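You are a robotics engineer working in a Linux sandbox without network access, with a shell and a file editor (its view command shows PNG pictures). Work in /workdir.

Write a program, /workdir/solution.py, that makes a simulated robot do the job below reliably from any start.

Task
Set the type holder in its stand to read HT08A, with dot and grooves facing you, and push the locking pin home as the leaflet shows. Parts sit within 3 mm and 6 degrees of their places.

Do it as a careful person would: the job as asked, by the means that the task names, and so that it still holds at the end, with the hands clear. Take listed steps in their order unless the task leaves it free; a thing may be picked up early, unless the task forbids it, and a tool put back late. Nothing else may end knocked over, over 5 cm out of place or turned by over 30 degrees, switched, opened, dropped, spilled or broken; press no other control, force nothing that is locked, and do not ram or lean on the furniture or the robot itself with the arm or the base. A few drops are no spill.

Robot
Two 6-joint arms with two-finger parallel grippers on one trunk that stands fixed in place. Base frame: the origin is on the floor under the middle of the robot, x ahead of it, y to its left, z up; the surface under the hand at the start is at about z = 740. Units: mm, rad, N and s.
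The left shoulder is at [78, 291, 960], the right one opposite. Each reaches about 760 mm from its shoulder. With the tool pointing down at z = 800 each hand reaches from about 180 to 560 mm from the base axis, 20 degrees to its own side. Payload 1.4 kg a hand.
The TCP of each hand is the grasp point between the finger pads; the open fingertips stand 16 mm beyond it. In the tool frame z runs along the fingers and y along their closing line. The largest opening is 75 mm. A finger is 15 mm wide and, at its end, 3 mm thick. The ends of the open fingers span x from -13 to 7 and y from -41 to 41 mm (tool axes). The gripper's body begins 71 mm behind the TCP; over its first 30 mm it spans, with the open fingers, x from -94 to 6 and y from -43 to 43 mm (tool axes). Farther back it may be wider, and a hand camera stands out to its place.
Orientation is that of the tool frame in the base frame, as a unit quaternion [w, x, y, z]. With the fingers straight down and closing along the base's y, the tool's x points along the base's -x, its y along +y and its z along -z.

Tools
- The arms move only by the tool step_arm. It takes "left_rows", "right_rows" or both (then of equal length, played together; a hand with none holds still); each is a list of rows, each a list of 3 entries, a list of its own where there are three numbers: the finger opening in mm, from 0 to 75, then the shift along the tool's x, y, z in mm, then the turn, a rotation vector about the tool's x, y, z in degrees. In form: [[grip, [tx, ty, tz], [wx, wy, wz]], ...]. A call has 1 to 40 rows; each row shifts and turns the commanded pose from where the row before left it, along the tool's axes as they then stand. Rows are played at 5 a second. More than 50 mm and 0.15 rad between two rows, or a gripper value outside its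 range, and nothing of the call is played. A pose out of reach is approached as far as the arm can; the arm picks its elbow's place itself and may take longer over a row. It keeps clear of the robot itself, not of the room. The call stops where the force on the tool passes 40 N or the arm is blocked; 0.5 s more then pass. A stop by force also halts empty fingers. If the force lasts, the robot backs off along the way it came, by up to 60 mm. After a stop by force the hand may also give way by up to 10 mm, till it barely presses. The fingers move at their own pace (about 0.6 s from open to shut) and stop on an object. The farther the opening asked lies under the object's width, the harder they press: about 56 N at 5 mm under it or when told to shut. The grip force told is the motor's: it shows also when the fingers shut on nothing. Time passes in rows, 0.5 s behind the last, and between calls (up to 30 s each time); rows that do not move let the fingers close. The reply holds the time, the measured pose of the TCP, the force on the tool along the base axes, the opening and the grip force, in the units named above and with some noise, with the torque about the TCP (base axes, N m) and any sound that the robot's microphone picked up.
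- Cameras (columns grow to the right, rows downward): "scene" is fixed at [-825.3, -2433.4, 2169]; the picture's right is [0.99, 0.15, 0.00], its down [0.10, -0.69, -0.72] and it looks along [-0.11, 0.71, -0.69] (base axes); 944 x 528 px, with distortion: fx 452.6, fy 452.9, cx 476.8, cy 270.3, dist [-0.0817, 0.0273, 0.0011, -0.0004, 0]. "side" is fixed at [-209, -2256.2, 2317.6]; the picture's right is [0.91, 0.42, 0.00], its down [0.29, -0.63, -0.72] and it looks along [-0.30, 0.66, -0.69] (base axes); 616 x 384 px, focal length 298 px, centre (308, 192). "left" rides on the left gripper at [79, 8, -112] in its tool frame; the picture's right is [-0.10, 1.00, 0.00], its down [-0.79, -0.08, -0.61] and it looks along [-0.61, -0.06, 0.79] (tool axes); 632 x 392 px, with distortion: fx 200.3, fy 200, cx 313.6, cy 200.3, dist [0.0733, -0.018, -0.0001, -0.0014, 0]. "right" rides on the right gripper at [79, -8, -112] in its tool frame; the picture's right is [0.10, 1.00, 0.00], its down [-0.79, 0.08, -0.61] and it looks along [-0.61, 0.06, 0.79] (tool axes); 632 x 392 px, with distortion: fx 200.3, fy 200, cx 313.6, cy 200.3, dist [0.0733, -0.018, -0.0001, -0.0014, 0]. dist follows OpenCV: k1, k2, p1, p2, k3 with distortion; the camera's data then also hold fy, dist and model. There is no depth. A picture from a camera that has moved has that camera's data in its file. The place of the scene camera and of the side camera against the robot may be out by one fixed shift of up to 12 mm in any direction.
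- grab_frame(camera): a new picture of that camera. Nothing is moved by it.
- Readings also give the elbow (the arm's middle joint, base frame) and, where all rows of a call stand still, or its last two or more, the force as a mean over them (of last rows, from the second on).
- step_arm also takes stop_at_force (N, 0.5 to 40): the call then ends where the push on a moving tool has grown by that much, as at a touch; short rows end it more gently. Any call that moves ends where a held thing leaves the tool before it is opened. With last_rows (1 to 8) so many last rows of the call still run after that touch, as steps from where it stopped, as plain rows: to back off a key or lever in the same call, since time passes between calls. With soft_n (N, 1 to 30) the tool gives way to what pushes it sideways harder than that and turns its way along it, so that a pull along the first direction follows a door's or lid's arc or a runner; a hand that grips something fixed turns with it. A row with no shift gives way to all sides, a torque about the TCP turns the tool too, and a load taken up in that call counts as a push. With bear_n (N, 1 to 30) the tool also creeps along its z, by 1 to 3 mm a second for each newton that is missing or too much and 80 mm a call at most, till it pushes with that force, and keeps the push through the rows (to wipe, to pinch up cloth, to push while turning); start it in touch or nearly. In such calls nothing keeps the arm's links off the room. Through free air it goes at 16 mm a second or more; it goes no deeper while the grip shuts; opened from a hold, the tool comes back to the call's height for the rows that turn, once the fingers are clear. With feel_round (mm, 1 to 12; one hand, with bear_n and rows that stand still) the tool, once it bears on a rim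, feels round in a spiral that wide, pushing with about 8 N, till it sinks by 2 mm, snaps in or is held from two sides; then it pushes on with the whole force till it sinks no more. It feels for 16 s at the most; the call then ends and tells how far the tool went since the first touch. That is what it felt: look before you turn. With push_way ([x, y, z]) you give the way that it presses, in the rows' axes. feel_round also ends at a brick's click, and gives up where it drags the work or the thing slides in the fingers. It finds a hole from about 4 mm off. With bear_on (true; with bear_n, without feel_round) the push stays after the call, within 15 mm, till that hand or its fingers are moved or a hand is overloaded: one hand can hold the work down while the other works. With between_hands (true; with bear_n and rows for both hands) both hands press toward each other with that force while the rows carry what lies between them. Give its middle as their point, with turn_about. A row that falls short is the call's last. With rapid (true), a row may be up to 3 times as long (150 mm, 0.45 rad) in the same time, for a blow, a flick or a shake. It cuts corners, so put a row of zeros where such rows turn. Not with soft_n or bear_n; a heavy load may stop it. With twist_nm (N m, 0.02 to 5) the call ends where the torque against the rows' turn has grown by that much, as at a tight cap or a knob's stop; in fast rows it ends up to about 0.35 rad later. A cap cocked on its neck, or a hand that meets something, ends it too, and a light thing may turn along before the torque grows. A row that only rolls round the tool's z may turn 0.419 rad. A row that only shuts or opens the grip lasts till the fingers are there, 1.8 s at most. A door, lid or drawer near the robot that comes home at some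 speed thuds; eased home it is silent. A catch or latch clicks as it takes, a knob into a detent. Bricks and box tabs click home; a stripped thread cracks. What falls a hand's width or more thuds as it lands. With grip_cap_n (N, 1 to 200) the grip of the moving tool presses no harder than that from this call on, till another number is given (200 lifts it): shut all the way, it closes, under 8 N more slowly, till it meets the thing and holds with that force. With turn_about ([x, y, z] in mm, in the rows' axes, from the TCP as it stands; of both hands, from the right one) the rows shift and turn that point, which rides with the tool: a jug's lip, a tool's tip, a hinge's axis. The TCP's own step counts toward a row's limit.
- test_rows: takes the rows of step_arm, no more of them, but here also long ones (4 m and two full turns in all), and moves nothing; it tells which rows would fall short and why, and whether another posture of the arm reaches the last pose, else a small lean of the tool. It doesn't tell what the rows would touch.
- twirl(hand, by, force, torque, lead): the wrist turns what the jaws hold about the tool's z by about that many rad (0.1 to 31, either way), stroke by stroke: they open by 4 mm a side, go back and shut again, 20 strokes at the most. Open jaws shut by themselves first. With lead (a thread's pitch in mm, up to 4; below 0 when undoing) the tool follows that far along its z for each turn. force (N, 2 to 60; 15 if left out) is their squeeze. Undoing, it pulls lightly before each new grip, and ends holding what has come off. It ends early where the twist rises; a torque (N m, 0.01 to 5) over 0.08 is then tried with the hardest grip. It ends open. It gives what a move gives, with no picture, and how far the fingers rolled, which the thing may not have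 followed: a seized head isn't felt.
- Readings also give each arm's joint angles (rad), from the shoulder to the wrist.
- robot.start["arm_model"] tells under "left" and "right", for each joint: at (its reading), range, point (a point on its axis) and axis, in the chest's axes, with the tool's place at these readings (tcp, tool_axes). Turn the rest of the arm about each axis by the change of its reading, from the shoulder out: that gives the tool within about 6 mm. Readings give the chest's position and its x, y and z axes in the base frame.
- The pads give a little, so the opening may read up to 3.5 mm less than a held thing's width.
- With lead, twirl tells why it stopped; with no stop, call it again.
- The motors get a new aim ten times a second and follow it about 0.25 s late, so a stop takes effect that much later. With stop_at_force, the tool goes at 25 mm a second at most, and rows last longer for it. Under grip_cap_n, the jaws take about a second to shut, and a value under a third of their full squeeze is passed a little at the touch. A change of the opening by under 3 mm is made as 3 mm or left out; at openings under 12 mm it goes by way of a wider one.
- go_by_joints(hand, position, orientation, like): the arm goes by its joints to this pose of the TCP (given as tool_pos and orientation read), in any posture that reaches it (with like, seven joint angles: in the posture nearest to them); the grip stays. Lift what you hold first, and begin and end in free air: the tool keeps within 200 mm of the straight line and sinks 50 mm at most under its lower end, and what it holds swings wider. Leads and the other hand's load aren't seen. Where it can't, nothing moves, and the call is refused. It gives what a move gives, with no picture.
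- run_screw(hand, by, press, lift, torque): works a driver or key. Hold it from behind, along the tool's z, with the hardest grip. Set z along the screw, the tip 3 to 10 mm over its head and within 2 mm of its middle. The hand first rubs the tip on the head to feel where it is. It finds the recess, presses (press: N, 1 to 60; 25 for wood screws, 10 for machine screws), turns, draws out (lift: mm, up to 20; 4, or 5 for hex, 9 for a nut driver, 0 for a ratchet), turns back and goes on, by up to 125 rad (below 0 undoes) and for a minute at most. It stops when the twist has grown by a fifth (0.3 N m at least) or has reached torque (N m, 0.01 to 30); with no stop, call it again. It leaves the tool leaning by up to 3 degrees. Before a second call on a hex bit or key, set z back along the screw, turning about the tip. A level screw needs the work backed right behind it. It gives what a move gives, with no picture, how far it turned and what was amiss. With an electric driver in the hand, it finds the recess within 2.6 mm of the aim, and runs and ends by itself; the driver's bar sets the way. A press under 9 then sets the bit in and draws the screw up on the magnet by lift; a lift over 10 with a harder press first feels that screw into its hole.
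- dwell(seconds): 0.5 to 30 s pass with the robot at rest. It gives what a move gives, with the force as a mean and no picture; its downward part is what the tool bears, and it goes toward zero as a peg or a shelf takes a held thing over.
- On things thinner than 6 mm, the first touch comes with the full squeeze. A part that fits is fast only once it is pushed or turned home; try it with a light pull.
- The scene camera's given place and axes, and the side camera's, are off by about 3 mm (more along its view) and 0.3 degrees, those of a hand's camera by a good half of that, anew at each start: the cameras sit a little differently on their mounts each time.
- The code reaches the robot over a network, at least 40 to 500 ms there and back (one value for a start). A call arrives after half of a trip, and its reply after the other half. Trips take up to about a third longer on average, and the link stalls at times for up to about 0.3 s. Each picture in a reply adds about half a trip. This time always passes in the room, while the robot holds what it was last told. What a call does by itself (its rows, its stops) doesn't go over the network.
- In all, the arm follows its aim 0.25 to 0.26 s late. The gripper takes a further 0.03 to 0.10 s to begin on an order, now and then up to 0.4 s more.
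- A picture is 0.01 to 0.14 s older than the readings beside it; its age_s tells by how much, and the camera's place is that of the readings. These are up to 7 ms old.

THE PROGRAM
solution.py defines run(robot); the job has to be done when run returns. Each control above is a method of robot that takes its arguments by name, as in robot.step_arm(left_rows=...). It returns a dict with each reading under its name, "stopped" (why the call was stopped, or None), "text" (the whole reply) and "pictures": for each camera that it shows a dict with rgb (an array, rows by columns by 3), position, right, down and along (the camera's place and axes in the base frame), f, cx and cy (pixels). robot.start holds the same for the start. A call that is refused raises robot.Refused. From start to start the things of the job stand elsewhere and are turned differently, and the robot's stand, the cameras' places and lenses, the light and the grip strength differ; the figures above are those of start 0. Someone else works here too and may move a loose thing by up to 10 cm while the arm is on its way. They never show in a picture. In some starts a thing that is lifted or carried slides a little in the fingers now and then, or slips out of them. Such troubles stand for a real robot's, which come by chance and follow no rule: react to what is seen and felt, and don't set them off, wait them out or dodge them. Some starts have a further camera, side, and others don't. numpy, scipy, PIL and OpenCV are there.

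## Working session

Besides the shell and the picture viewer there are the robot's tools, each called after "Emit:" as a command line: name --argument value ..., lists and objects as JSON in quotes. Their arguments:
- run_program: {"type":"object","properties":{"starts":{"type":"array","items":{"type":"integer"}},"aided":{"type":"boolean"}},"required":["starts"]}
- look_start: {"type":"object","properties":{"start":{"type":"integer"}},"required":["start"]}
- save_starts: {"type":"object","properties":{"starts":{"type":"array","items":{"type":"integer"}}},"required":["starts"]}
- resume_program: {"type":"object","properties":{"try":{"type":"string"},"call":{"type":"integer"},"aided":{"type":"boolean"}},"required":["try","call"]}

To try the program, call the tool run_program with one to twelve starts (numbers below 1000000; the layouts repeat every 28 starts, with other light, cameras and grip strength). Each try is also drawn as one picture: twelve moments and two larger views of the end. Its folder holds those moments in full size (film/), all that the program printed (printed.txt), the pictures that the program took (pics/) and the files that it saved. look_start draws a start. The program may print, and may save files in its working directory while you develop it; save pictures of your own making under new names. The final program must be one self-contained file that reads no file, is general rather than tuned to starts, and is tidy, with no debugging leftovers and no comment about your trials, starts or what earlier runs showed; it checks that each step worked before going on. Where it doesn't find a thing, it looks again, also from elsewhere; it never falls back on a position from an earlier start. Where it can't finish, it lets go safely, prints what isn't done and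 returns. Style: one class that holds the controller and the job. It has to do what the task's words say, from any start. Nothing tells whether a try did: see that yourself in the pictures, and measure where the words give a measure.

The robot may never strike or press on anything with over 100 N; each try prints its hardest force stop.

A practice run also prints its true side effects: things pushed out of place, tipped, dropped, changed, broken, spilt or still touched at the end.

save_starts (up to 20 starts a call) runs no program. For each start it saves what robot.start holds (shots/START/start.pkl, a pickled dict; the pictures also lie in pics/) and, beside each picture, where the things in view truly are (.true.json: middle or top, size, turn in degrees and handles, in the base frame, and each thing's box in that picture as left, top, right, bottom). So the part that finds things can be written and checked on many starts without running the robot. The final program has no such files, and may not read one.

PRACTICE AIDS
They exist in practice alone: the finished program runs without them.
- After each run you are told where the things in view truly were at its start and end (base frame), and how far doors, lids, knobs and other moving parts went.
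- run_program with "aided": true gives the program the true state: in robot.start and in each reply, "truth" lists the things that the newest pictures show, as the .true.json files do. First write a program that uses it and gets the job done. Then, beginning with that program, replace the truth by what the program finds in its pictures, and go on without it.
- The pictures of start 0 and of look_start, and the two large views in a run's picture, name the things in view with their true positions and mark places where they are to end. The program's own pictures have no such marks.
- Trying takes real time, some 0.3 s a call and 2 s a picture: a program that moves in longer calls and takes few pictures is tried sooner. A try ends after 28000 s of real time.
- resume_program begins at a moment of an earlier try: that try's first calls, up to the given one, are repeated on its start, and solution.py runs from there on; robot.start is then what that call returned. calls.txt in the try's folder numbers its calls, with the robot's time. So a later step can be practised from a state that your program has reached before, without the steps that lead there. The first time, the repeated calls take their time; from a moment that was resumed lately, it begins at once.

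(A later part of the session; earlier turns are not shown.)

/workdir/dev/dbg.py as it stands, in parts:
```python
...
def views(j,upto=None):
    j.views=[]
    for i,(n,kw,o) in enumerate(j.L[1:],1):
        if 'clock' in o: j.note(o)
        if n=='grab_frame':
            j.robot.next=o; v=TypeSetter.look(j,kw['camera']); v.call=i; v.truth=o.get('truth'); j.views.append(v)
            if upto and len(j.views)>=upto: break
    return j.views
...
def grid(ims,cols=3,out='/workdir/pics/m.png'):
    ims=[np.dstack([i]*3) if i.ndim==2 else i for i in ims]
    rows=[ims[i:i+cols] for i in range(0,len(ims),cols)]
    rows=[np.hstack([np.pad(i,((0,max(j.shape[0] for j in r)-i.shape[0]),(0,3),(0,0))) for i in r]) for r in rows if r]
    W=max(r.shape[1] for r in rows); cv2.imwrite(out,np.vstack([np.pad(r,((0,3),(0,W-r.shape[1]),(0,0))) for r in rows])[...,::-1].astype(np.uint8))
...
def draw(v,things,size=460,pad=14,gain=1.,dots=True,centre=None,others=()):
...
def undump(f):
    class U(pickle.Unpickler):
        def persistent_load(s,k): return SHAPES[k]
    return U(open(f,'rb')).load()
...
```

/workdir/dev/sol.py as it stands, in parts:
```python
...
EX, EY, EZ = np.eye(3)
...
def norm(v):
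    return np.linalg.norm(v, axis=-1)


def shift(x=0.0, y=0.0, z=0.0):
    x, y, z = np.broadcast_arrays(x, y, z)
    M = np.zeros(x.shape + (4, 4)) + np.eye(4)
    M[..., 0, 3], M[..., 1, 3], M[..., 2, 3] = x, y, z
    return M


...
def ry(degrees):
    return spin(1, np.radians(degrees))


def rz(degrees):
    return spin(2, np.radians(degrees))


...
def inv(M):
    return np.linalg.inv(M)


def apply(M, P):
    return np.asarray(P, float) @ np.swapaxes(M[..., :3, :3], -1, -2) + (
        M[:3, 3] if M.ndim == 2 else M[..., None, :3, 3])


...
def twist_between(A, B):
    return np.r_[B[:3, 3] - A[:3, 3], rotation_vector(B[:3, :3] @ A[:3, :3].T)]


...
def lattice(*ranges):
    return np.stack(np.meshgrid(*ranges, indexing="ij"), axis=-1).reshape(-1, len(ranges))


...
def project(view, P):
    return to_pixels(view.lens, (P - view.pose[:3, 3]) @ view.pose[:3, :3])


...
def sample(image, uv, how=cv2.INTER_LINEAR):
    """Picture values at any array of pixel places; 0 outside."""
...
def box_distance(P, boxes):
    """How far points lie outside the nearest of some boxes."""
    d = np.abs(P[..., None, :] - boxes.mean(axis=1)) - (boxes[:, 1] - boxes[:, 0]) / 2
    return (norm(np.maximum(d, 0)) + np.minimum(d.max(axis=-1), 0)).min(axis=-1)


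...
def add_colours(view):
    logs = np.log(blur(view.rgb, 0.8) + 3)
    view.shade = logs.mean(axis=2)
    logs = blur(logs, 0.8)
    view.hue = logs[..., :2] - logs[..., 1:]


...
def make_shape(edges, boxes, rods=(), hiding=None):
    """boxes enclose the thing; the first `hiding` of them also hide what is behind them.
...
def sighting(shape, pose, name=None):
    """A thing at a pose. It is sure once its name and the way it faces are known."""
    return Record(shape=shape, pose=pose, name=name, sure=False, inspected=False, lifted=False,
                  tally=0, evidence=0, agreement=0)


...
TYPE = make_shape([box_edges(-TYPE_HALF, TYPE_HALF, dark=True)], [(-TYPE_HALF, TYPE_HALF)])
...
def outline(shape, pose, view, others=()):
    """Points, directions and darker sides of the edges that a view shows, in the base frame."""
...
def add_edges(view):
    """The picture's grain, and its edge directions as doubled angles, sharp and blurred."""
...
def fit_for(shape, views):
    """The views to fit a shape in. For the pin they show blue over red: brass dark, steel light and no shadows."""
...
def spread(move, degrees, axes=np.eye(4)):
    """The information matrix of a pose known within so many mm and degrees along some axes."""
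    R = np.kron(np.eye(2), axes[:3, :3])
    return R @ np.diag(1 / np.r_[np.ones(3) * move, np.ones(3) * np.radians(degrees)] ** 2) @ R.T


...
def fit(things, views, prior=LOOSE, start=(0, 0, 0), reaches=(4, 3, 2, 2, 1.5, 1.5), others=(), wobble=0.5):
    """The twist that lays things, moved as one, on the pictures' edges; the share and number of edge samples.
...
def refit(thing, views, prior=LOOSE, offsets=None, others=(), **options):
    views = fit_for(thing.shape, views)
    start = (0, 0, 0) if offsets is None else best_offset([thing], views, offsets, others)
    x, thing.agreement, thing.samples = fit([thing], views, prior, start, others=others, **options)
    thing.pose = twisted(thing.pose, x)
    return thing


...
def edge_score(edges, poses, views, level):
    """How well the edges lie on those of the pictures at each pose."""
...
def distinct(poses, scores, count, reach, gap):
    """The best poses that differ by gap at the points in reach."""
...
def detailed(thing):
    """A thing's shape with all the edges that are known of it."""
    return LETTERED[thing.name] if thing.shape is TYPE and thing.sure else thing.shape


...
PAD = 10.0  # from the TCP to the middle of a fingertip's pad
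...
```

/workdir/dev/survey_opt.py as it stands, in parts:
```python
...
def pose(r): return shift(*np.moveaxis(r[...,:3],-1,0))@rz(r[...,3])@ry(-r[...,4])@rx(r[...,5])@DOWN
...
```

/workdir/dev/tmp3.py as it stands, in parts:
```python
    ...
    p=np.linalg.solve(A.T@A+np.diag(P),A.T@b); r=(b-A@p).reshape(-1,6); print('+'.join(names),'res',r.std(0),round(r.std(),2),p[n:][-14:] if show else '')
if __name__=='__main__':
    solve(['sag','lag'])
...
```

```bash
cd /workdir; cat > dev/gr.py <<'E'
from dbg import *
import exp
def loadgrip(f):
    R=undump(f)
    for v in R.views: add_colours(v); add_edges(v)
    return R
def perview(T,V,others):
    return [fit([T],fit_for(T.shape,[v]),spread(.01,.01),reaches=(1.5,),others=others,wobble=0.01)[1:] for v in V]
def search(R,count=10,level=1):
    T=R.things[0]; V=R.views; shape=detailed(T); others=[o for o in R.others+R.things[1:]]
    tool=R.tools[V[0].hand]; grip=inv(tool)@R.before
    d=T.pose  # final
    x,z,pitch=lattice(np.arange(-12,13,2),np.arange(-14,27,2),np.arange(-33,34,3)).T
    slid=shift(x,0,z+PAD)@ry(pitch)@shift(z=-PAD)@grip
    slid=slid[box_distance(apply(inv(slid),[PAD*EZ])[:,0],shape.boxes)<7]
    # camera-true tool
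    P=tool@slid
    t=time.time(); sc=edge_score(shape.sketch,P,fit_for(T.shape,V),level)
    C=[R.before]+list(distinct(P,sc,count,shape.boxes[0],5))
    F=[refit(sighting(shape,p),V,spread((3,0.7,3),(0.7,4,0.7),tool),others=others,wobble=.3) for p in C]
    return F,time.time()-t
if __name__=='__main__':
  for f in sorted(glob.glob(f'/workdir/runs/{sys.argv[1]}_*/*_grip.pkl')):
    R=loadgrip(f); T=R.things[0]
    F,t=search(R); k=int(np.argmax([x.agreement for x in F])); far=[norm(apply(x.pose,T.shape.boxes[0])-apply(F[k].pose,T.shape.boxes[0])).max() for x in F]
    rival=max([x.agreement for x,d in zip(F,far) if d>2.5],default=0)
    print(f.split('/')[-2][4:],f.split('/')[-1][:4],T.name,len(R.views),f'old {T.agreement:.2f} first {F[0].agreement:.2f} best {F[k].agreement:.2f} rival {rival:.2f} rank {int(np.argmax(np.array(far)<1.5))} far0 {far[0]:.1f} vs old {norm(apply(T.pose,T.shape.boxes[0])-apply(F[k].pose,T.shape.boxes[0])).max():.1f} t{t:.1f}')
E
cd dev; python3 gr.py 062 | awk '{ if ($14>0 || $19>3 || $10-$12<0.08) print }' | head -70;  python3 gr.py 062 | wc -l
```

```text
start1 081_ holder 2 old 0.71 first 0.29 best 0.64 rival 0.38 rank 5 far0 2.8 vs old 0.4 t0.3
start1 122_ H 2 old 0.63 first 0.63 best 0.63 rival 0.56 rank 0 far0 0.0 vs old 0.6 t0.2
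start1 357_ T 2 old 0.70 first 0.45 best 0.65 rival 0.45 rank 1 far0 4.2 vs old 0.5 t0.2
start1 362_ T 2 old 0.60 first 0.48 best 0.60 rival 0.48 rank 10 far0 3.6 vs old 1.0 t0.2
start1 596_ 0 2 old 0.75 first 0.58 best 0.74 rival 0.58 rank 9 far0 4.1 vs old 0.3 t0.2
start2 091_ holder 2 old 0.52 first 0.37 best 0.37 rival 0.35 rank 0 far0 0.0 vs old 3.0 t0.3
start2 1090 A 2 old 0.51 first 0.57 best 0.58 rival 0.55 rank 0 far0 1.0 vs old 3.1 t0.2
start2 1121 A 2 old 0.54 first 0.56 best 0.56 rival 0.51 rank 0 far0 0.0 vs old 3.2 t0.2
start2 129_ H 2 old 0.60 first 0.61 best 0.63 rival 0.42 rank 1 far0 2.2 vs old 2.3 t0.2
start2 132_ H 2 old 0.57 first 0.46 best 0.48 rival 0.42 rank 1 far0 2.2 vs old 1.5 t0.2
start2 619_ 0 2 old 0.66 first 0.66 best 0.66 rival 0.61 rank 0 far0 0.0 vs old 0.2 t0.2
start2 853_ 8 2 old 0.66 first 0.63 best 0.63 rival 0.59 rank 0 far0 0.0 vs old 1.1 t0.3
start5 076_ holder 2 old 0.52 first 0.42 best 0.42 rival 0.28 rank 0 far0 0.0 vs old 4.6 t0.3
start5 079_ holder 2 old 0.58 first 0.46 best 0.46 rival 0.28 rank 0 far0 0.0 vs old 4.4 t0.3
start5 116_ H 2 old 0.58 first 0.41 best 0.58 rival 0.45 rank 1 far0 6.7 vs old 0.3 t0.2
start5 1179 A 2 old 0.69 first 0.28 best 0.62 rival 0.39 rank 1 far0 2.4 vs old 1.8 t0.2
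start5 1182 A 2 old 0.54 first 0.49 best 0.49 rival 0.44 rank 0 far0 0.0 vs old 1.3 t0.2
start5 363_ T 1 old 0.71 first 0.73 best 0.73 rival 0.67 rank 0 far0 0.0 vs old 0.2 t0.1
start5 387_ T 2 old 0.36 first 0.40 best 0.63 rival 0.52 rank 1 far0 15.2 vs old 15.3 t0.2
start5 390_ T 2 old 0.32 first 0.33 best 0.49 rival 0.49 rank 2 far0 11.7 vs old 12.5 t0.2
start5 595_ T 2 old 0.50 first 0.34 best 0.61 rival 0.61 rank 1 far0 13.7 vs old 8.7 t0.2
start5 598_ T 2 old 0.46 first 0.40 best 0.67 rival 0.60 rank 1 far0 6.0 vs old 8.4 t0.2
start5 613_ T 2 old 0.66 first 0.50 best 0.65 rival 0.61 rank 1 far0 7.6 vs old 0.3 t0.2
start5 653_ 0 2 old 0.40 first 0.45 best 0.45 rival 0.38 rank 0 far0 0.0 vs old 4.0 t0.2
start5 656_ 0 2 old 0.36 first 0.39 best 0.41 rival 0.39 rank 6 far0 5.8 vs old 5.3 t0.2
start5 902_ 8 2 old 0.68 first 0.19 best 0.68 rival 0.54 rank 1 far0 4.4 vs old 1.2 t0.2
start9 080_ holder 2 old 0.42 first 0.37 best 0.52 rival 0.44 rank 6 far0 2.7 vs old 1.5 t0.3
start9 1268 A 2 old 0.54 first 0.37 best 0.52 rival 0.41 rank 1 far0 1.8 vs old 0.9 t0.2
start9 1271 A 2 old 0.44 first 0.43 best 0.43 rival 0.39 rank 0 far0 0.0 vs old 0.4 t0.2
start9 146_ H 2 old 0.53 first 0.53 best 0.57 rival 0.53 rank 2 far0 3.0 vs old 3.1 t0.2
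start9 1497 A 2 old 0.55 first 0.53 best 0.55 rival 0.52 rank 0 far0 0.2 vs old 0.2 t0.2
start9 149_ H 2 old 0.47 first 0.54 best 0.54 rival 0.47 rank 0 far0 0.0 vs old 3.2 t0.2
start9 412_ T 2 old 0.45 first 0.46 best 0.46 rival 0.42 rank 0 far0 0.0 vs old 1.0 t0.2
start9 652_ 0 2 old 0.55 first 0.51 best 0.54 rival 0.51 rank 8 far0 4.0 vs old 0.1 t0.2
start9 860_ 0 2 old 0.58 first 0.57 best 0.57 rival 0.49 rank 0 far0 0.0 vs old 0.2 t0.2
start9 908_ 0 2 old 0.57 first 0.57 best 0.57 rival 0.52 rank 0 far0 0.0 vs old 0.2 t0.2
start9 949_ 8 2 old 0.44 first 0.44 best 0.44 rival 0.41 rank 0 far0 0.0 vs old 0.1 t0.2
start9 955_ 8 2 old 0.43 first 0.46 best 0.47 rival 0.47 rank 8 far0 8.5 vs old 8.0 t0.2
start9 984_ 8 2 old 0.56 first 0.43 best 0.43 rival 0.40 rank 0 far0 0.0 vs old 3.8 t0.2
78
```

```bash
cd /workdir; grep -n "def add_colours" -A22 src/c_hand.py; cat > dev/gr.py <<'E'
from dbg import *
import exp
def loadgrip(f):
    R=undump(f)
    for v in R.views: add_colours(v); add_edges(v)
    return R
S=np.array([[apply(turn,[x,-7,z]),EZ,-turn[:3,1],-turn[:3,1],0*EZ] for k,turn in enumerate(rz([0,90,180,270])) for x in(-5.3,0,5.3) for z in np.linspace(-19.8,19.8,10) if k or z<0])
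BLANK=make_shape([S],TYPE.boxes)
def stain(T,V,others):
    out=[]
    for v in V:
        g=sample(v.grey,project(v,outline(BLANK,T.pose,v,others)[0])[None])[0] if len(outline(BLANK,T.pose,v,others)[0])>3 else np.zeros(1)
        out.append(np.mean(np.clip((g-np.percentile(g,40)-0.1)/0.15,0,1)))
    return np.array(out)
def search(R,count=10,level=1):
    T=R.things[0]; V=R.views; shape=detailed(T); others=[o for o in R.others+R.things[1:]]
    grip=inv(R.tools[V[0].hand])@R.before; tool=T.pose@inv(T.grip)
    x,z,pitch=lattice(np.arange(-12,13,2),np.arange(-14,27,2),np.arange(-33,34,3)).T
    slid=shift(x,0,z+PAD)@ry(pitch)@shift(z=-PAD)@grip
    slid=slid[box_distance(apply(inv(slid),[PAD*EZ])[:,0],shape.boxes)<7]
    P=tool@slid
    t=time.time(); sc=edge_score(shape.sketch,P,fit_for(T.shape,V),level)
    C=[tool@grip]+list(distinct(P,sc,count,shape.boxes[0],5))
    F=[refit(sighting(shape,p),V,spread((3,0.7,3),(0.7,4,0.7),tool),others=others,wobble=.3) for p in C]
    for x in F: x.stain=stain(x,V,others) if T.shape is TYPE else np.zeros(1); x.merit=x.agreement-x.stain.sum()
    return F,time.time()-t
if __name__=='__main__':
  ims=[]
  for f in sorted(glob.glob(f'/workdir/runs/{sys.argv[1]}_*/*_grip.pkl')):
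    R=loadgrip(f); T=R.things[0]
    F,t=search(R); k=int(np.argmax([x.merit for x in F])); foot=np.array([[0,0,-21.5]]) if T.shape is TYPE else T.shape.boxes[1]
    far=[norm(apply(x.pose,foot)-apply(F[k].pose,foot)).max() for x in F]
    rival=max([x.merit for x,d in zip(F,far) if d>2.],default=0); old=norm(apply(T.pose,foot)-apply(F[k].pose,foot)).max()
    if old>1.2 or F[k].merit-rival<0.05 or F[k].merit<0.4:
        print(len(ims),f.split('/')[-2][4:],f.split('/')[-1][:4],T.name,len(R.views),f'old {T.agreement:.2f} first {F[0].merit:.2f} best {F[k].merit:.2f} {F[k].stain} rival {rival:.2f} rank {int(np.argmax(np.array(far)<1.))} far0 {far[0]:.1f} vs old {old:.1f} t{t:.1f}')
        ims.append(np.hstack([draw(v,[F[k]],size=200,pad=8,others=R.others,gain=1.5) for v in (R.views*2)[:2]]))
  grid(ims,4)
E
cd dev; python3 gr.py 062
```

```text
90:def add_colours(view):
91-    logs = np.log(blur(view.rgb, 0.8) + 3)
92-    view.shade = logs.mean(axis=2)
93-    logs = blur(logs, 0.8)
94-    view.hue = logs[..., :2] - logs[..., 1:]
95-
96-
97-def table_pixels(view):
98-    x, y = np.meshgrid(np.arange(200, 620, 5), np.arange(-200, 380, 5))
99-    uv = project(view, np.stack([x, y, 0 * x + TABLE], axis=-1).reshape(-1, 3))
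100-    return uv[lookup(view.clear, uv) > 0]
101-
102-
103-def table_hue(views):
104-    """The commonest hue over the work area."""
105-    hues = np.vstack([sample(view.hue, table_pixels(view)) for view in views])
106-    hue = np.median(hues, axis=0)
107-    for _ in range(6):
108-        hue = hues[np.all(np.abs(hues - hue) < [0.04, 0.06], axis=1)].mean(axis=0)
109-    return hue
110-
111-
112-UNSEEN, BARE, WOOD, BLACK, BRASS, RED, OTHER, KNOWN = range(8)
0 start1 081_ holder 2 old 0.71 first 0.37 best 0.56 [0.] rival 0.47 rank 1 far0 3.6 vs old 1.9 t0.4Traceback (most recent call last):
  File "/workdir/dev/gr.py", line 31, in <module>
    F,t=search(R); k=int(np.argmax([x.merit for x in F])); foot=np.array([[0,0,-21.5]]) if T.shape is TYPE else T.shape.boxes[1]
        ~~~~~~^^^
  File "/workdir/dev/gr.py", line 25, in search
    for x in F: x.stain=stain(x,V,others) if T.shape is TYPE else np.zeros(1); x.merit=x.agreement-x.stain.sum()
                        ~~~~~^^^^^^^^^^^^
  File "/workdir/dev/gr.py", line 12, in stain
    g=sample(v.grey,project(v,outline(BLANK,T.pose,v,others)[0])[None])[0] if len(outline(BLANK,T.pose,v,others)[0])>3 else np.zeros(1)
             ^^^^^^
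AttributeError: 'Record' object has no attribute 'grey'
```

View /workdir/pics/m.png

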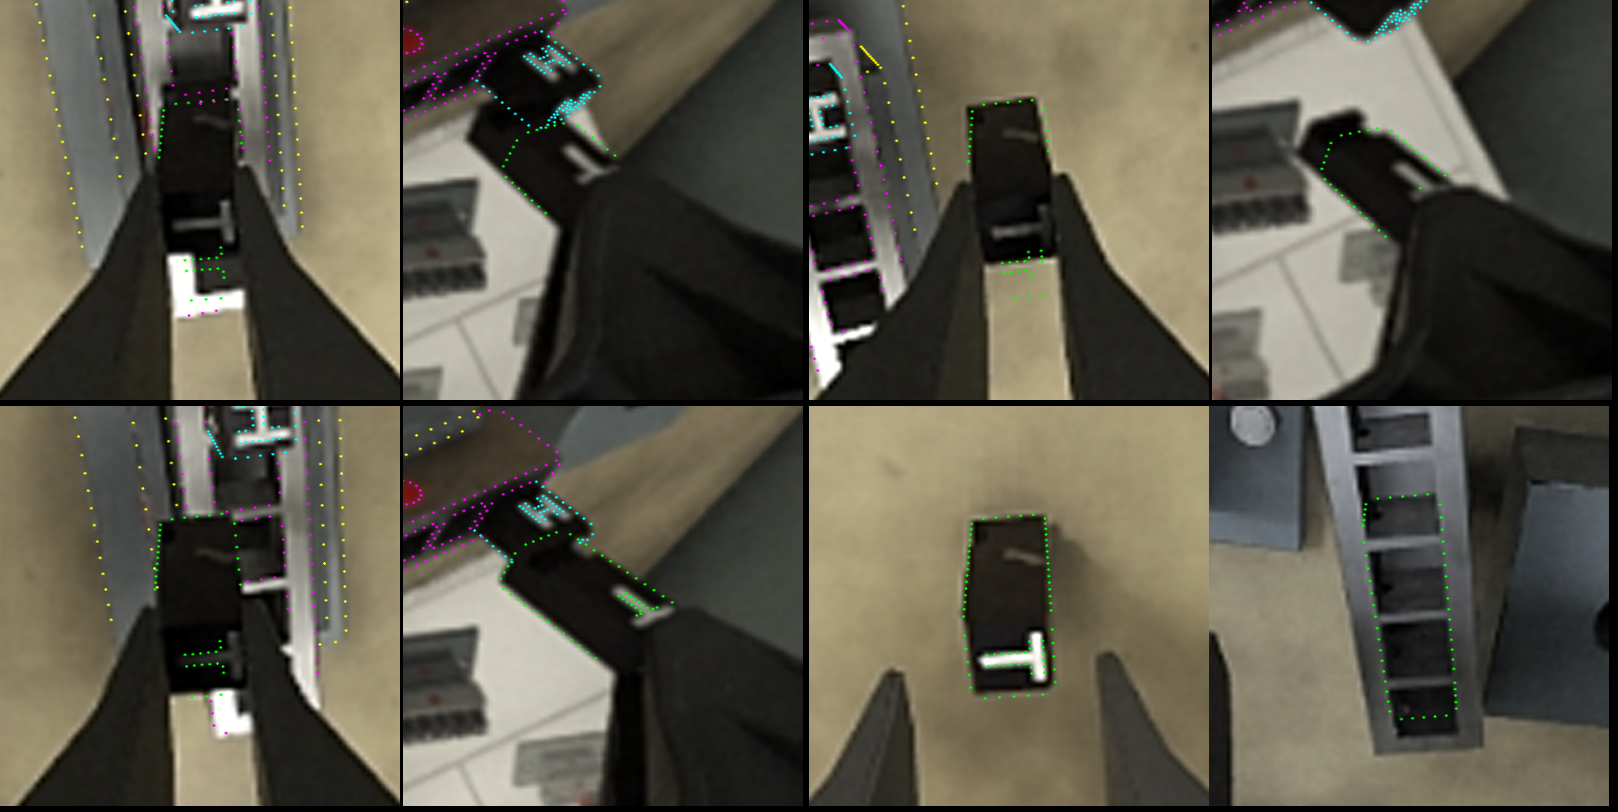

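```bash
cd /workdir; sed -n 112,130p src/c_hand.py; cd dev; sed -i 's/add_colours(v); add_edges(v)$/add_colours(v); add_edges(v); mark_table(v,R.hue[v.hand])/' gr.py; python3 gr.py 062
```

```text
UNSEEN, BARE, WOOD, BLACK, BRASS, RED, OTHER, KNOWN = range(8)


def mark_table(view, hue):
    """Sorts the pixels by colour."""
    tint = view.hue - hue.astype(np.float32)
    warm, yellow = tint[..., 0], tint[..., 1]
    like = (np.abs(warm) < 0.06) & (np.abs(yellow) < 0.085) & (view.shade > np.log(40)) & (view.clear > 0)
    view.table = erode(dilate(erode(like, 5), 5), 5)
    view.bright = np.median(view.shade[view.table > 0]) if view.table.any() else np.log(120)
    view.grey = view.rgb.mean(axis=2, dtype=np.float32) / np.float32(np.exp(view.bright))
    light = view.shade - view.bright
    steep = norm(np.dstack(np.gradient(view.shade))) > 0.055
    gloss = (yellow < -0.1) & (warm - 0.4 * yellow > 0.045) & (warm < 0.08) & (light < 0)
    black = erode(dilate(view.clear * ((light < -0.95) | (erode(gloss, 2) > 0)), 5), 5)
    view.kinds = (view.clear * np.select(
        [black > 0, warm > 0.75, (yellow > 0.45) & (yellow > 2 * warm + 0.15), (warm > 0.12) & (yellow > 0.1),
         dilate(erode(like & ~steep & (light > -0.6), 3), 3) > 0],
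        [BLACK, RED, BRASS, WOOD, BARE], OTHER)).astype(np.uint8)
0 start1 081_ holder 2 old 0.71 first 0.37 best 0.56 [0.] rival 0.47 rank 1 far0 3.6 vs old 1.9 t0.4
1 start1 362_ T 2 old 0.60 first 0.16 best 0.16 [0.   0.44] rival 0.16 rank 0 far0 0.0 vs old 0.5 t0.2
2 start2 091_ holder 2 old 0.52 first 0.53 best 0.55 [0.] rival 0.36 rank 0 far0 0.8 vs old 1.3 t0.3
3 start2 1090 A 2 old 0.51 first 0.30 best 0.39 [0.   0.17] rival 0.02 rank 0 far0 0.4 vs old 2.0 t0.3
4 start2 1121 A 2 old 0.54 first 0.32 best 0.32 [0.12 0.15] rival -0.03 rank 0 far0 0.0 vs old 1.9 t0.2
5 start2 129_ H 2 old 0.60 first 0.36 best 0.36 [0.01 0.24] rival -0.33 rank 0 far0 0.0 vs old 0.0 t0.3
6 start2 370_ T 2 old 0.64 first 0.69 best 0.69 [0. 0.] rival 0.35 rank 0 far0 0.0 vs old 1.3 t0.2
7 start2 619_ 0 2 old 0.66 first 0.40 best 0.40 [0.07 0.19] rival 0.13 rank 0 far0 0.0 vs old 0.0 t0.3
8 start2 622_ 0 2 old 0.53 first 0.33 best 0.41 [0.02 0.04] rival 0.33 rank 6 far0 9.1 vs old 8.9 t0.3
9 start2 850_ 8 2 old 0.70 first 0.39 best 0.39 [0.   0.31] rival -0.04 rank 0 far0 0.0 vs old 0.0 t0.3
10 start5 076_ holder 2 old 0.52 first 0.52 best 0.57 [0.] rival 0.53 rank 1 far0 2.1 vs old 2.1 t0.4
11 start5 079_ holder 2 old 0.58 first 0.61 best 0.61 [0.] rival 0.57 rank 0 far0 0.5 vs old 2.3 t0.4
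12 start5 116_ H 2 old 0.58 first 0.10 best 0.29 [0.   0.21] rival 0.11 rank 1 far0 2.4 vs old 2.4 t0.3
13 start5 1179 A 2 old 0.69 first 0.17 best 0.39 [0.01 0.3 ] rival 0.27 rank 2 far0 1.8 vs old 0.9 t0.3
14 start5 1182 A 2 old 0.54 first 0.33 best 0.33 [0.06 0.13] rival 0.19 rank 0 far0 0.0 vs old 0.8 t0.3
15 start5 363_ T 1 old 0.71 first 0.74 best 0.74 [0.] rival 0.73 rank 0 far0 0.7 vs old 0.5 t0.2
16 start5 387_ T 2 old 0.36 first 0.11 best 0.54 [0.   0.16] rival 0.48 rank 1 far0 14.0 vs old 13.8 t0.3
17 start5 390_ T 2 old 0.32 first 0.29 best 0.55 [0.01 0.01] rival 0.45 rank 1 far0 11.5 vs old 13.2 t0.2
18 start5 595_ T 2 old 0.50 first 0.03 best 0.27 [0.13 0.24] rival 0.15 rank 1 far0 17.9 vs old 8.3 t0.3
19 start5 598_ T 2 old 0.46 first 0.15 best 0.44 [0.07 0.16] rival 0.15 rank 1 far0 8.3 vs old 7.7 t0.2
20 start5 613_ T 2 old 0.66 first 0.24 best 0.50 [0.01 0.09] rival 0.49 rank 2 far0 5.1 vs old 3.5 t0.2
21 start5 653_ 0 2 old 0.40 first -0.08 best 0.16 [0.02 0.15] rival 0.11 rank 9 far0 4.4 vs old 4.5 t0.2
22 start5 656_ 0 2 old 0.36 first 0.08 best 0.26 [0.01 0.09] rival 0.23 rank 2 far0 4.9 vs old 4.1 t0.2
23 start5 905_ 8 2 old 0.67 first 0.50 best 0.57 [0. 0.] rival 0.40 rank 5 far0 1.4 vs old 1.6 t0.3
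24 start9 107_ holder 2 old 0.51 first 0.50 best 0.57 [0.] rival 0.42 rank 1 far0 1.6 vs old 1.6 t0.4
25 start9 1198 8 2 old 0.60 first 0.17 best 0.18 [0.09 0.3 ] rival -0.30 rank 0 far0 0.2 vs old 0.2 t0.3
26 start9 1201 8 2 old 0.58 first 0.31 best 0.31 [0.01 0.26] rival 0.09 rank 0 far0 0.0 vs old 0.5 t0.3
27 start9 1217 8 2 old 0.67 first 0.38 best 0.38 [0.02 0.27] rival -0.12 rank 0 far0 0.0 vs old 0.0 t0.3
28 start9 1220 8 2 old 0.65 first 0.36 best 0.36 [0.   0.29] rival 0.19 rank 0 far0 0.0 vs old 0.3 t0.3
29 start9 1236 8 2 old 0.68 first 0.35 best 0.36 [0.03 0.29] rival -0.21 rank 0 far0 0.1 vs old 0.1 t0.3
30 start9 1239 8 2 old 0.64 first 0.29 best 0.29 [0.   0.34] rival 0.14 rank 0 far0 0.0 vs old 0.6 t0.3
31 start9 1268 A 2 old 0.54 first 0.13 best 0.25 [0.01 0.25] rival 0.12 rank 1 far0 1.5 vs old 1.6 t0.3
32 start9 1271 A 2 old 0.44 first 0.05 best 0.06 [0.12 0.26] rival 0.04 rank 0 far0 0.3 vs old 0.6 t0.3
33 start9 146_ H 2 old 0.53 first 0.34 best 0.38 [0.   0.15] rival 0.31 rank 0 far0 0.7 vs old 0.7 t0.3
34 start9 1479 A 2 old 0.57 first 0.17 best 0.20 [0.14 0.23] rival -0.05 rank 0 far0 0.2 vs old 0.2 t0.3
35 start9 1482 A 2 old 0.47 first 0.15 best 0.18 [0.01 0.15] rival 0.15 rank 9 far0 4.3 vs old 4.3 t0.3
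36 start9 1497 A 2 old 0.55 first 0.24 best 0.24 [0.01 0.31] rival 0.19 rank 0 far0 0.0 vs old 0.0 t0.3
37 start9 149_ H 2 old 0.47 first 0.24 best 0.34 [0.   0.11] rival 0.29 rank 8 far0 4.8 vs old 5.2 t0.3
38 start9 1500 A 2 old 0.50 first 0.21 best 0.21 [0.1  0.22] rival 0.05 rank 0 far0 0.0 vs old 0.9 t0.3
39 start9 407_ T 2 old 0.62 first 0.39 best 0.39 [0.   0.23] rival -0.08 rank 0 far0 0.0 vs old 0.0 t0.3
40 start9 652_ 0 2 old 0.55 first 0.22 best 0.22 [0.05 0.28] rival -0.15 rank 0 far0 0.0 vs old 0.0 t0.3
41 start9 655_ 0 2 old 0.49 first 0.19 best 0.19 [0.01 0.31] rival 0.14 rank 0 far0 0.0 vs old 0.6 t0.3
42 start9 860_ 0 2 old 0.58 first 0.27 best 0.28 [0.01 0.29] rival -0.25 rank 0 far0 0.1 vs old 0.1 t0.3
43 start9 863_ 0 2 old 0.53 first 0.21 best 0.25 [0.04 0.07] rival 0.21 rank 3 far0 8.7 vs old 9.4 t0.3
44 start9 878_ 0 2 old 0.59 first 0.22 best 0.22 [0.06 0.31] rival -0.08 rank 0 far0 0.0 vs old 0.0 t0.3
45 start9 881_ 0 2 old 0.54 first 0.23 best 0.23 [0.03 0.29] rival 0.14 rank 0 far0 0.0 vs old 0.1 t0.3
46 start9 893_ 0 2 old 0.60 first 0.22 best 0.22 [0.11 0.27] rival 0.05 rank 0 far0 0.0 vs old 0.0 t0.2
47 start9 896_ 0 2 old 0.52 first 0.23 best 0.25 [0.07 0.  ] rival 0.23 rank 6 far0 10.4 vs old 10.1 t0.3
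48 start9 908_ 0 2 old 0.57 first 0.27 best 0.27 [0.04 0.26] rival 0.11 rank 0 far0 0.0 vs old 0.0 t0.3
49 start9 911_ 0 2 old 0.56 first 0.26 best 0.26 [0.   0.31] rival 0.17 rank 0 far0 0.0 vs old 0.4 t0.2
50 start9 949_ 8 2 old 0.44 first 0.17 best 0.17 [0.04 0.22] rival -0.26 rank 0 far0 0.0 vs old 0.1 t0.3
51 start9 955_ 8 2 old 0.43 first 0.27 best 0.27 [0.05 0.16] rival 0.26 rank 0 far0 0.0 vs old 0.6 t0.3
52 start9 984_ 8 2 old 0.56 first 0.22 best 0.22 [0.07 0.27] rival -0.21 rank 0 far0 0.0 vs old 0.1 t0.3
53 start9 987_ 8 2 old 0.42 first 0.11 best 0.11 [0.06 0.24] rival 0.08 rank 0 far0 0.0 vs old 0.7 t0.3
```

View /workdir/pics/m.png

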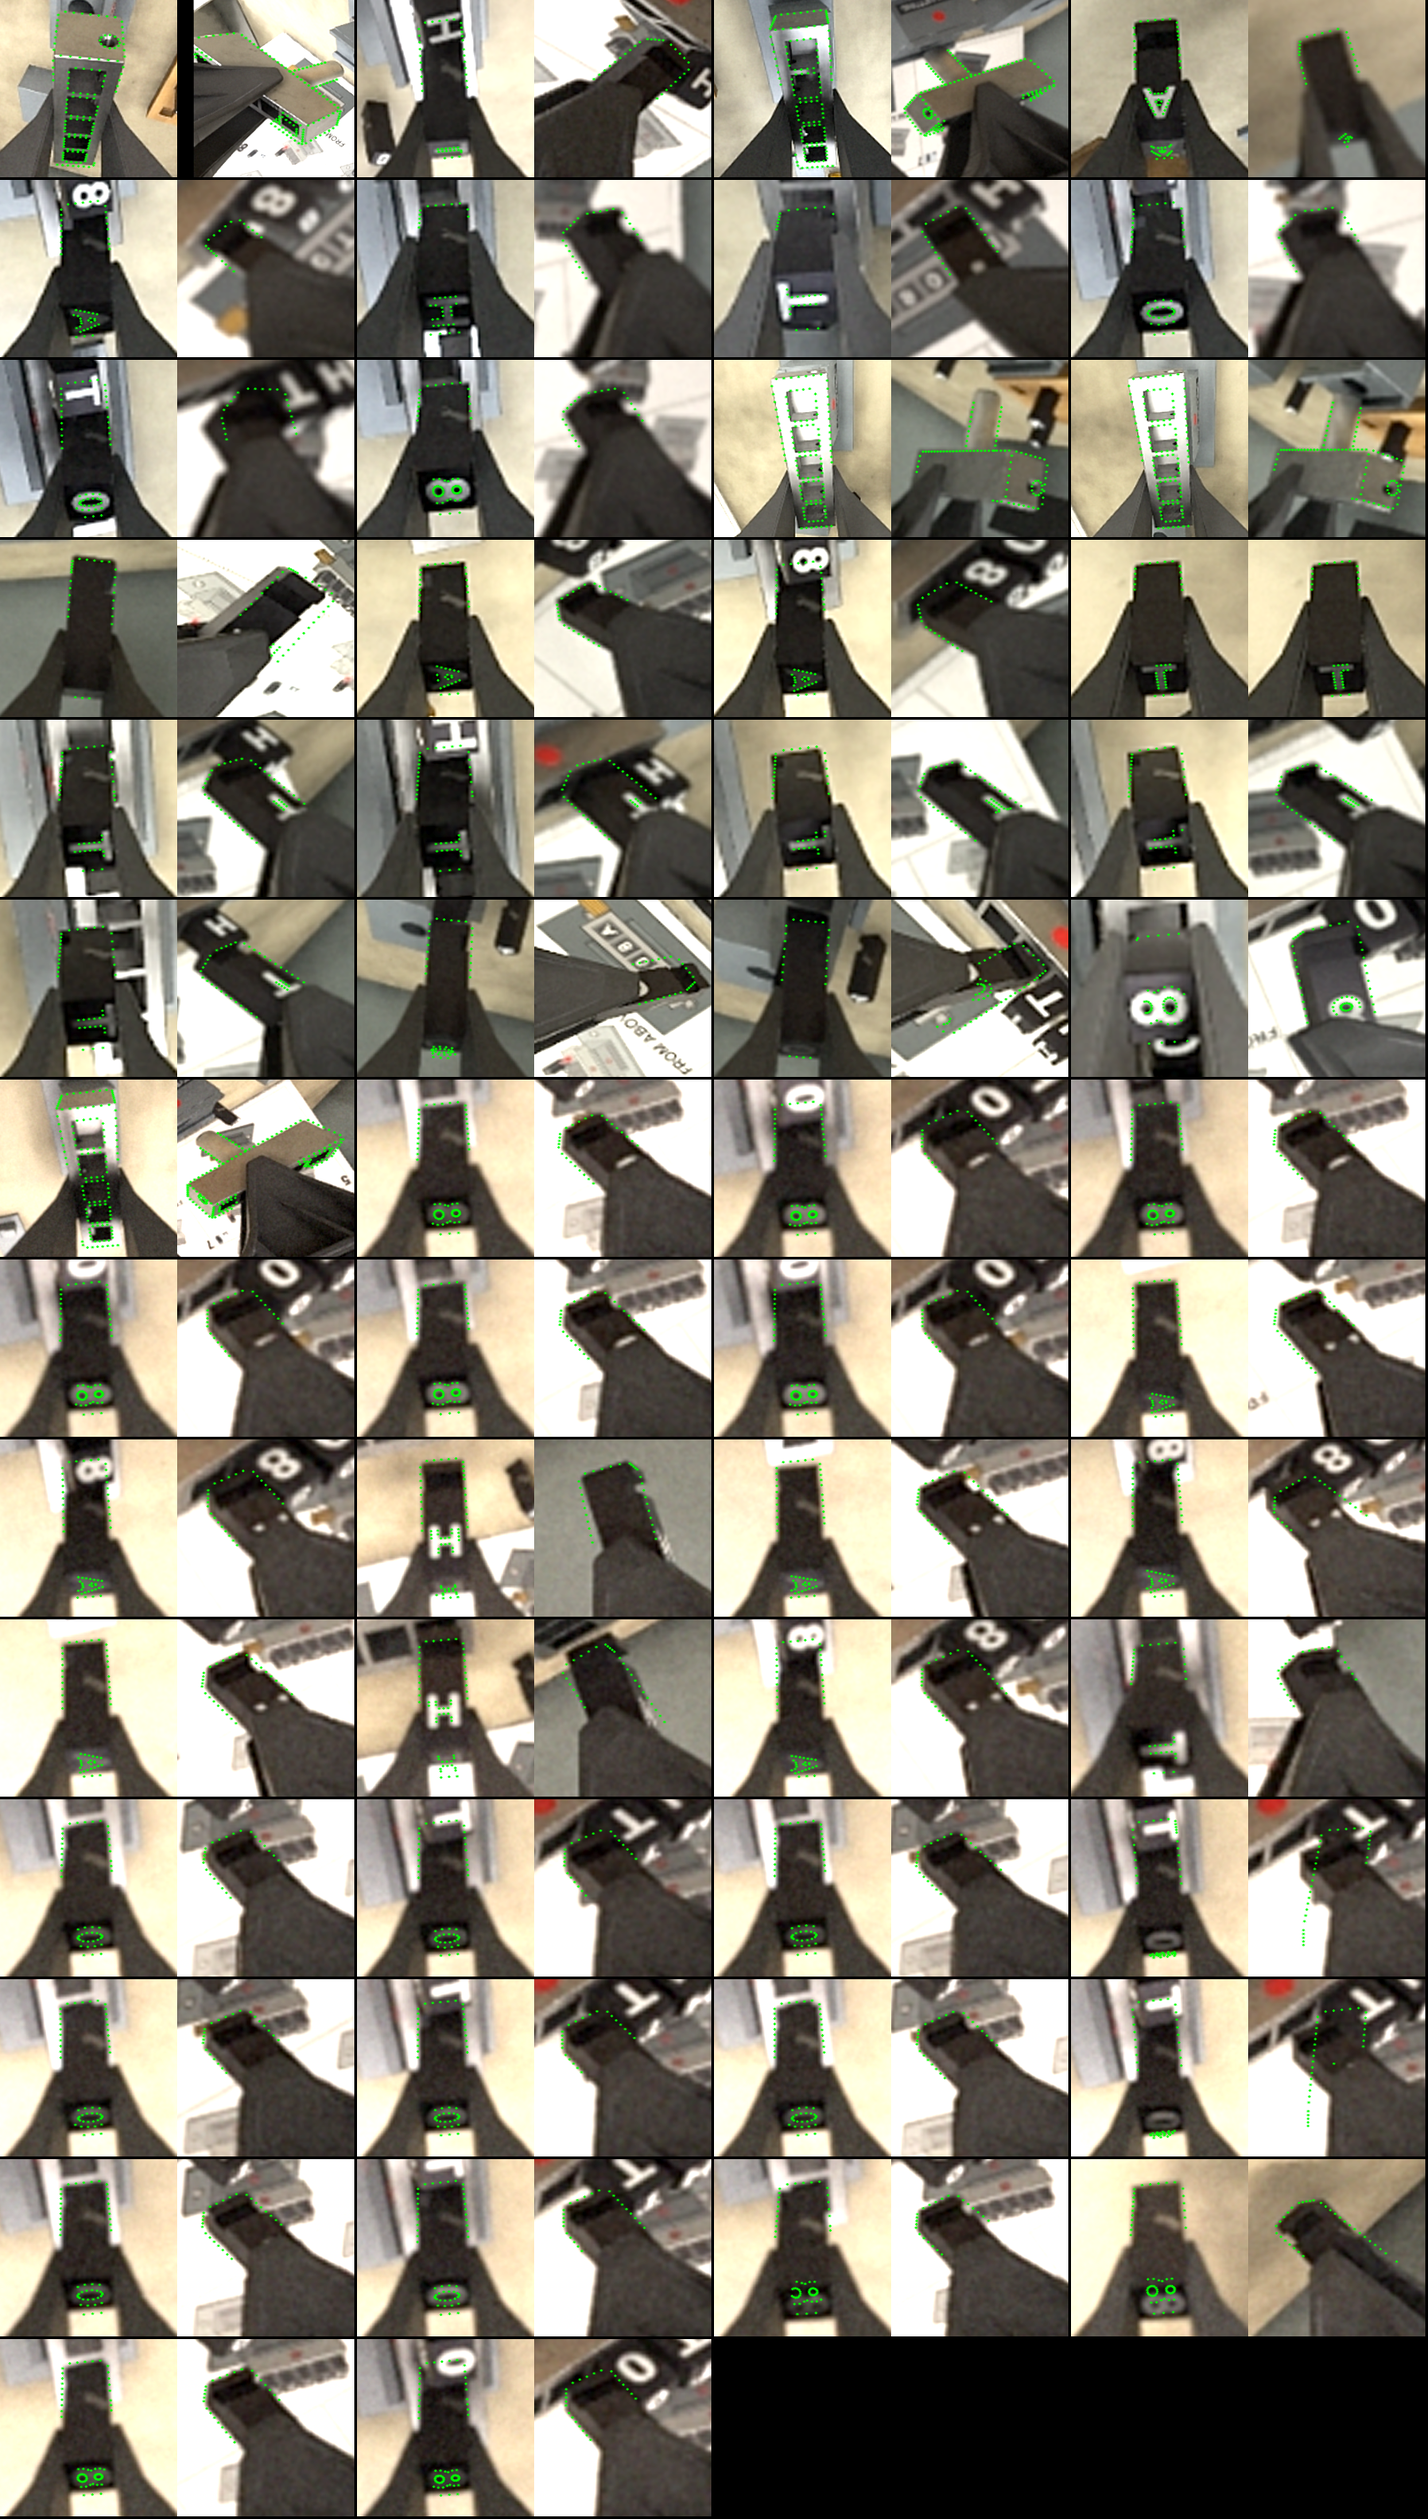

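```bash
cd /workdir/dev; python3 - <<'E'
s=open('gr.py').read()
s=s.replace("for x in(-5.3,0,5.3) for z in np.linspace(-19.8,19.8,10)","for x in(-3.5,0,3.5) for z in np.linspace(-18.5,18.5,10)")
s=s.replace("np.clip((g-np.percentile(g,40)-0.1)/0.15,0,1)","np.clip((g-np.percentile(g,30)-0.3)/0.3,0,1)")
s=s.replace("x.merit=x.agreement-x.stain.sum()","x.merit=x.agreement-0.5*x.stain.sum()")
s=s.replace("    for x in F: x.stain","    for x in F: x.first=x.agreement; refit(x,V,spread((3,0.7,3),(0.7,4,0.7),tool),others=others,wobble=.3,reaches=(2,1.5,1.5))\n    for x in F: x.stain")
s=s.replace("if old>1.2 or F[k].merit-rival<0.05 or F[k].merit<0.4","if old>1.5 or F[k].merit-rival<0.04 or F[k].merit<0.4").replace("size=200","size=180")
open('gr.py','w').write(s)
E
python3 gr.py 062; python3 - <<'E'
from gr import *
R=loadgrip('/workdir/runs/062_start1/081_grip.pkl'); F,t=search(R); T=R.things[0]; tool=T.pose@inv(T.grip)
for x in F: print(round(x.first,2),round(x.agreement,2),twist_between(inv(tool)@T.pose,inv(tool)@x.pose)*[1,1,1,57,57,57])
print(twist_between(T.grip,inv(R.tools[R.views[0].hand])@R.before)*[1,1,1,57,57,57])
E
```

```text
0 start2 1121 A 2 old 0.54 first 0.60 best 0.60 [0. 0.] rival 0.40 rank 0 far0 0.0 vs old 2.3 t0.3
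1 start5 076_ holder 2 old 0.52 first 0.53 best 0.60 [0.] rival 0.55 rank 9 far0 3.0 vs old 3.0 t0.4
2 start5 079_ holder 2 old 0.58 first 0.62 best 0.63 [0.] rival 0.57 rank 0 far0 0.1 vs old 2.5 t0.4
3 start5 1182 A 2 old 0.54 first 0.53 best 0.53 [0. 0.] rival 0.37 rank 7 far0 1.0 vs old 1.8 t0.3
4 start5 363_ T 1 old 0.71 first 0.74 best 0.74 [0.] rival 0.72 rank 0 far0 0.3 vs old 0.5 t0.2
5 start5 387_ T 2 old 0.36 first 0.34 best 0.72 [0. 0.] rival 0.67 rank 1 far0 13.7 vs old 13.9 t0.3
6 start5 390_ T 2 old 0.32 first 0.36 best 0.59 [0. 0.] rival 0.54 rank 1 far0 10.8 vs old 13.3 t0.3
7 start5 595_ T 2 old 0.50 first 0.28 best 0.69 [0. 0.] rival 0.49 rank 1 far0 17.8 vs old 8.3 t0.4
8 start5 598_ T 2 old 0.46 first 0.46 best 0.72 [0.   0.02] rival 0.53 rank 1 far0 8.8 vs old 7.8 t0.3
9 start5 653_ 0 2 old 0.40 first 0.29 best 0.33 [0.   0.27] rival 0.31 rank 4 far0 3.8 vs old 3.7 t0.4
10 start5 656_ 0 2 old 0.36 first 0.37 best 0.39 [0.   0.01] rival 0.37 rank 6 far0 6.9 vs old 5.8 t0.3
11 start9 107_ holder 2 old 0.51 first 0.51 best 0.58 [0.] rival 0.45 rank 1 far0 1.9 vs old 1.8 t0.5
12 start9 149_ H 2 old 0.47 first 0.52 best 0.53 [0.   0.01] rival 0.45 rank 0 far0 0.2 vs old 1.6 t0.3
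13 start9 955_ 8 2 old 0.43 first 0.49 best 0.49 [0. 0.] rival 0.47 rank 0 far0 0.0 vs old 0.6 t0.4
0.37 0.37 [ 2.34  0.11  1.01 -0.61 -0.87  0.29]
0.51 0.67 [-0.3   0.07 -0.25  0.19 -0.1   0.04]
0.56 0.58 [-0.36  0.02 -0.61 -0.19 -0.79  0.19]
0.44 0.45 [-2.96  0.02  3.05  0.87 -1.55 -0.38]
0.41 0.4 [ 3.66 -0.04 -5.01 -1.12  2.21  0.72]
0.32 0.37 [ 5.42 -0.1  -8.57 -0.18  2.6   0.7 ]
0.38 0.37 [ 2.51 -0.21 -3.04 -0.08 -3.73  0.57]
0.41 0.41 [-5.04  0.09  6.16  0.08 -2.92 -0.5 ]
0.47 0.62 [-0.4   0.08  0.08 -0.39  0.35  0.13]
0.36 0.37 [-9.06 -0.02 -1.41 -0.37  9.01  0.04]
0.34 0.33 [-4.94 -0.02 -5.55 -0.11  9.22  0.41]
[ 2.4  -0.38  1.83 -0.31  0.17  0.38]
```

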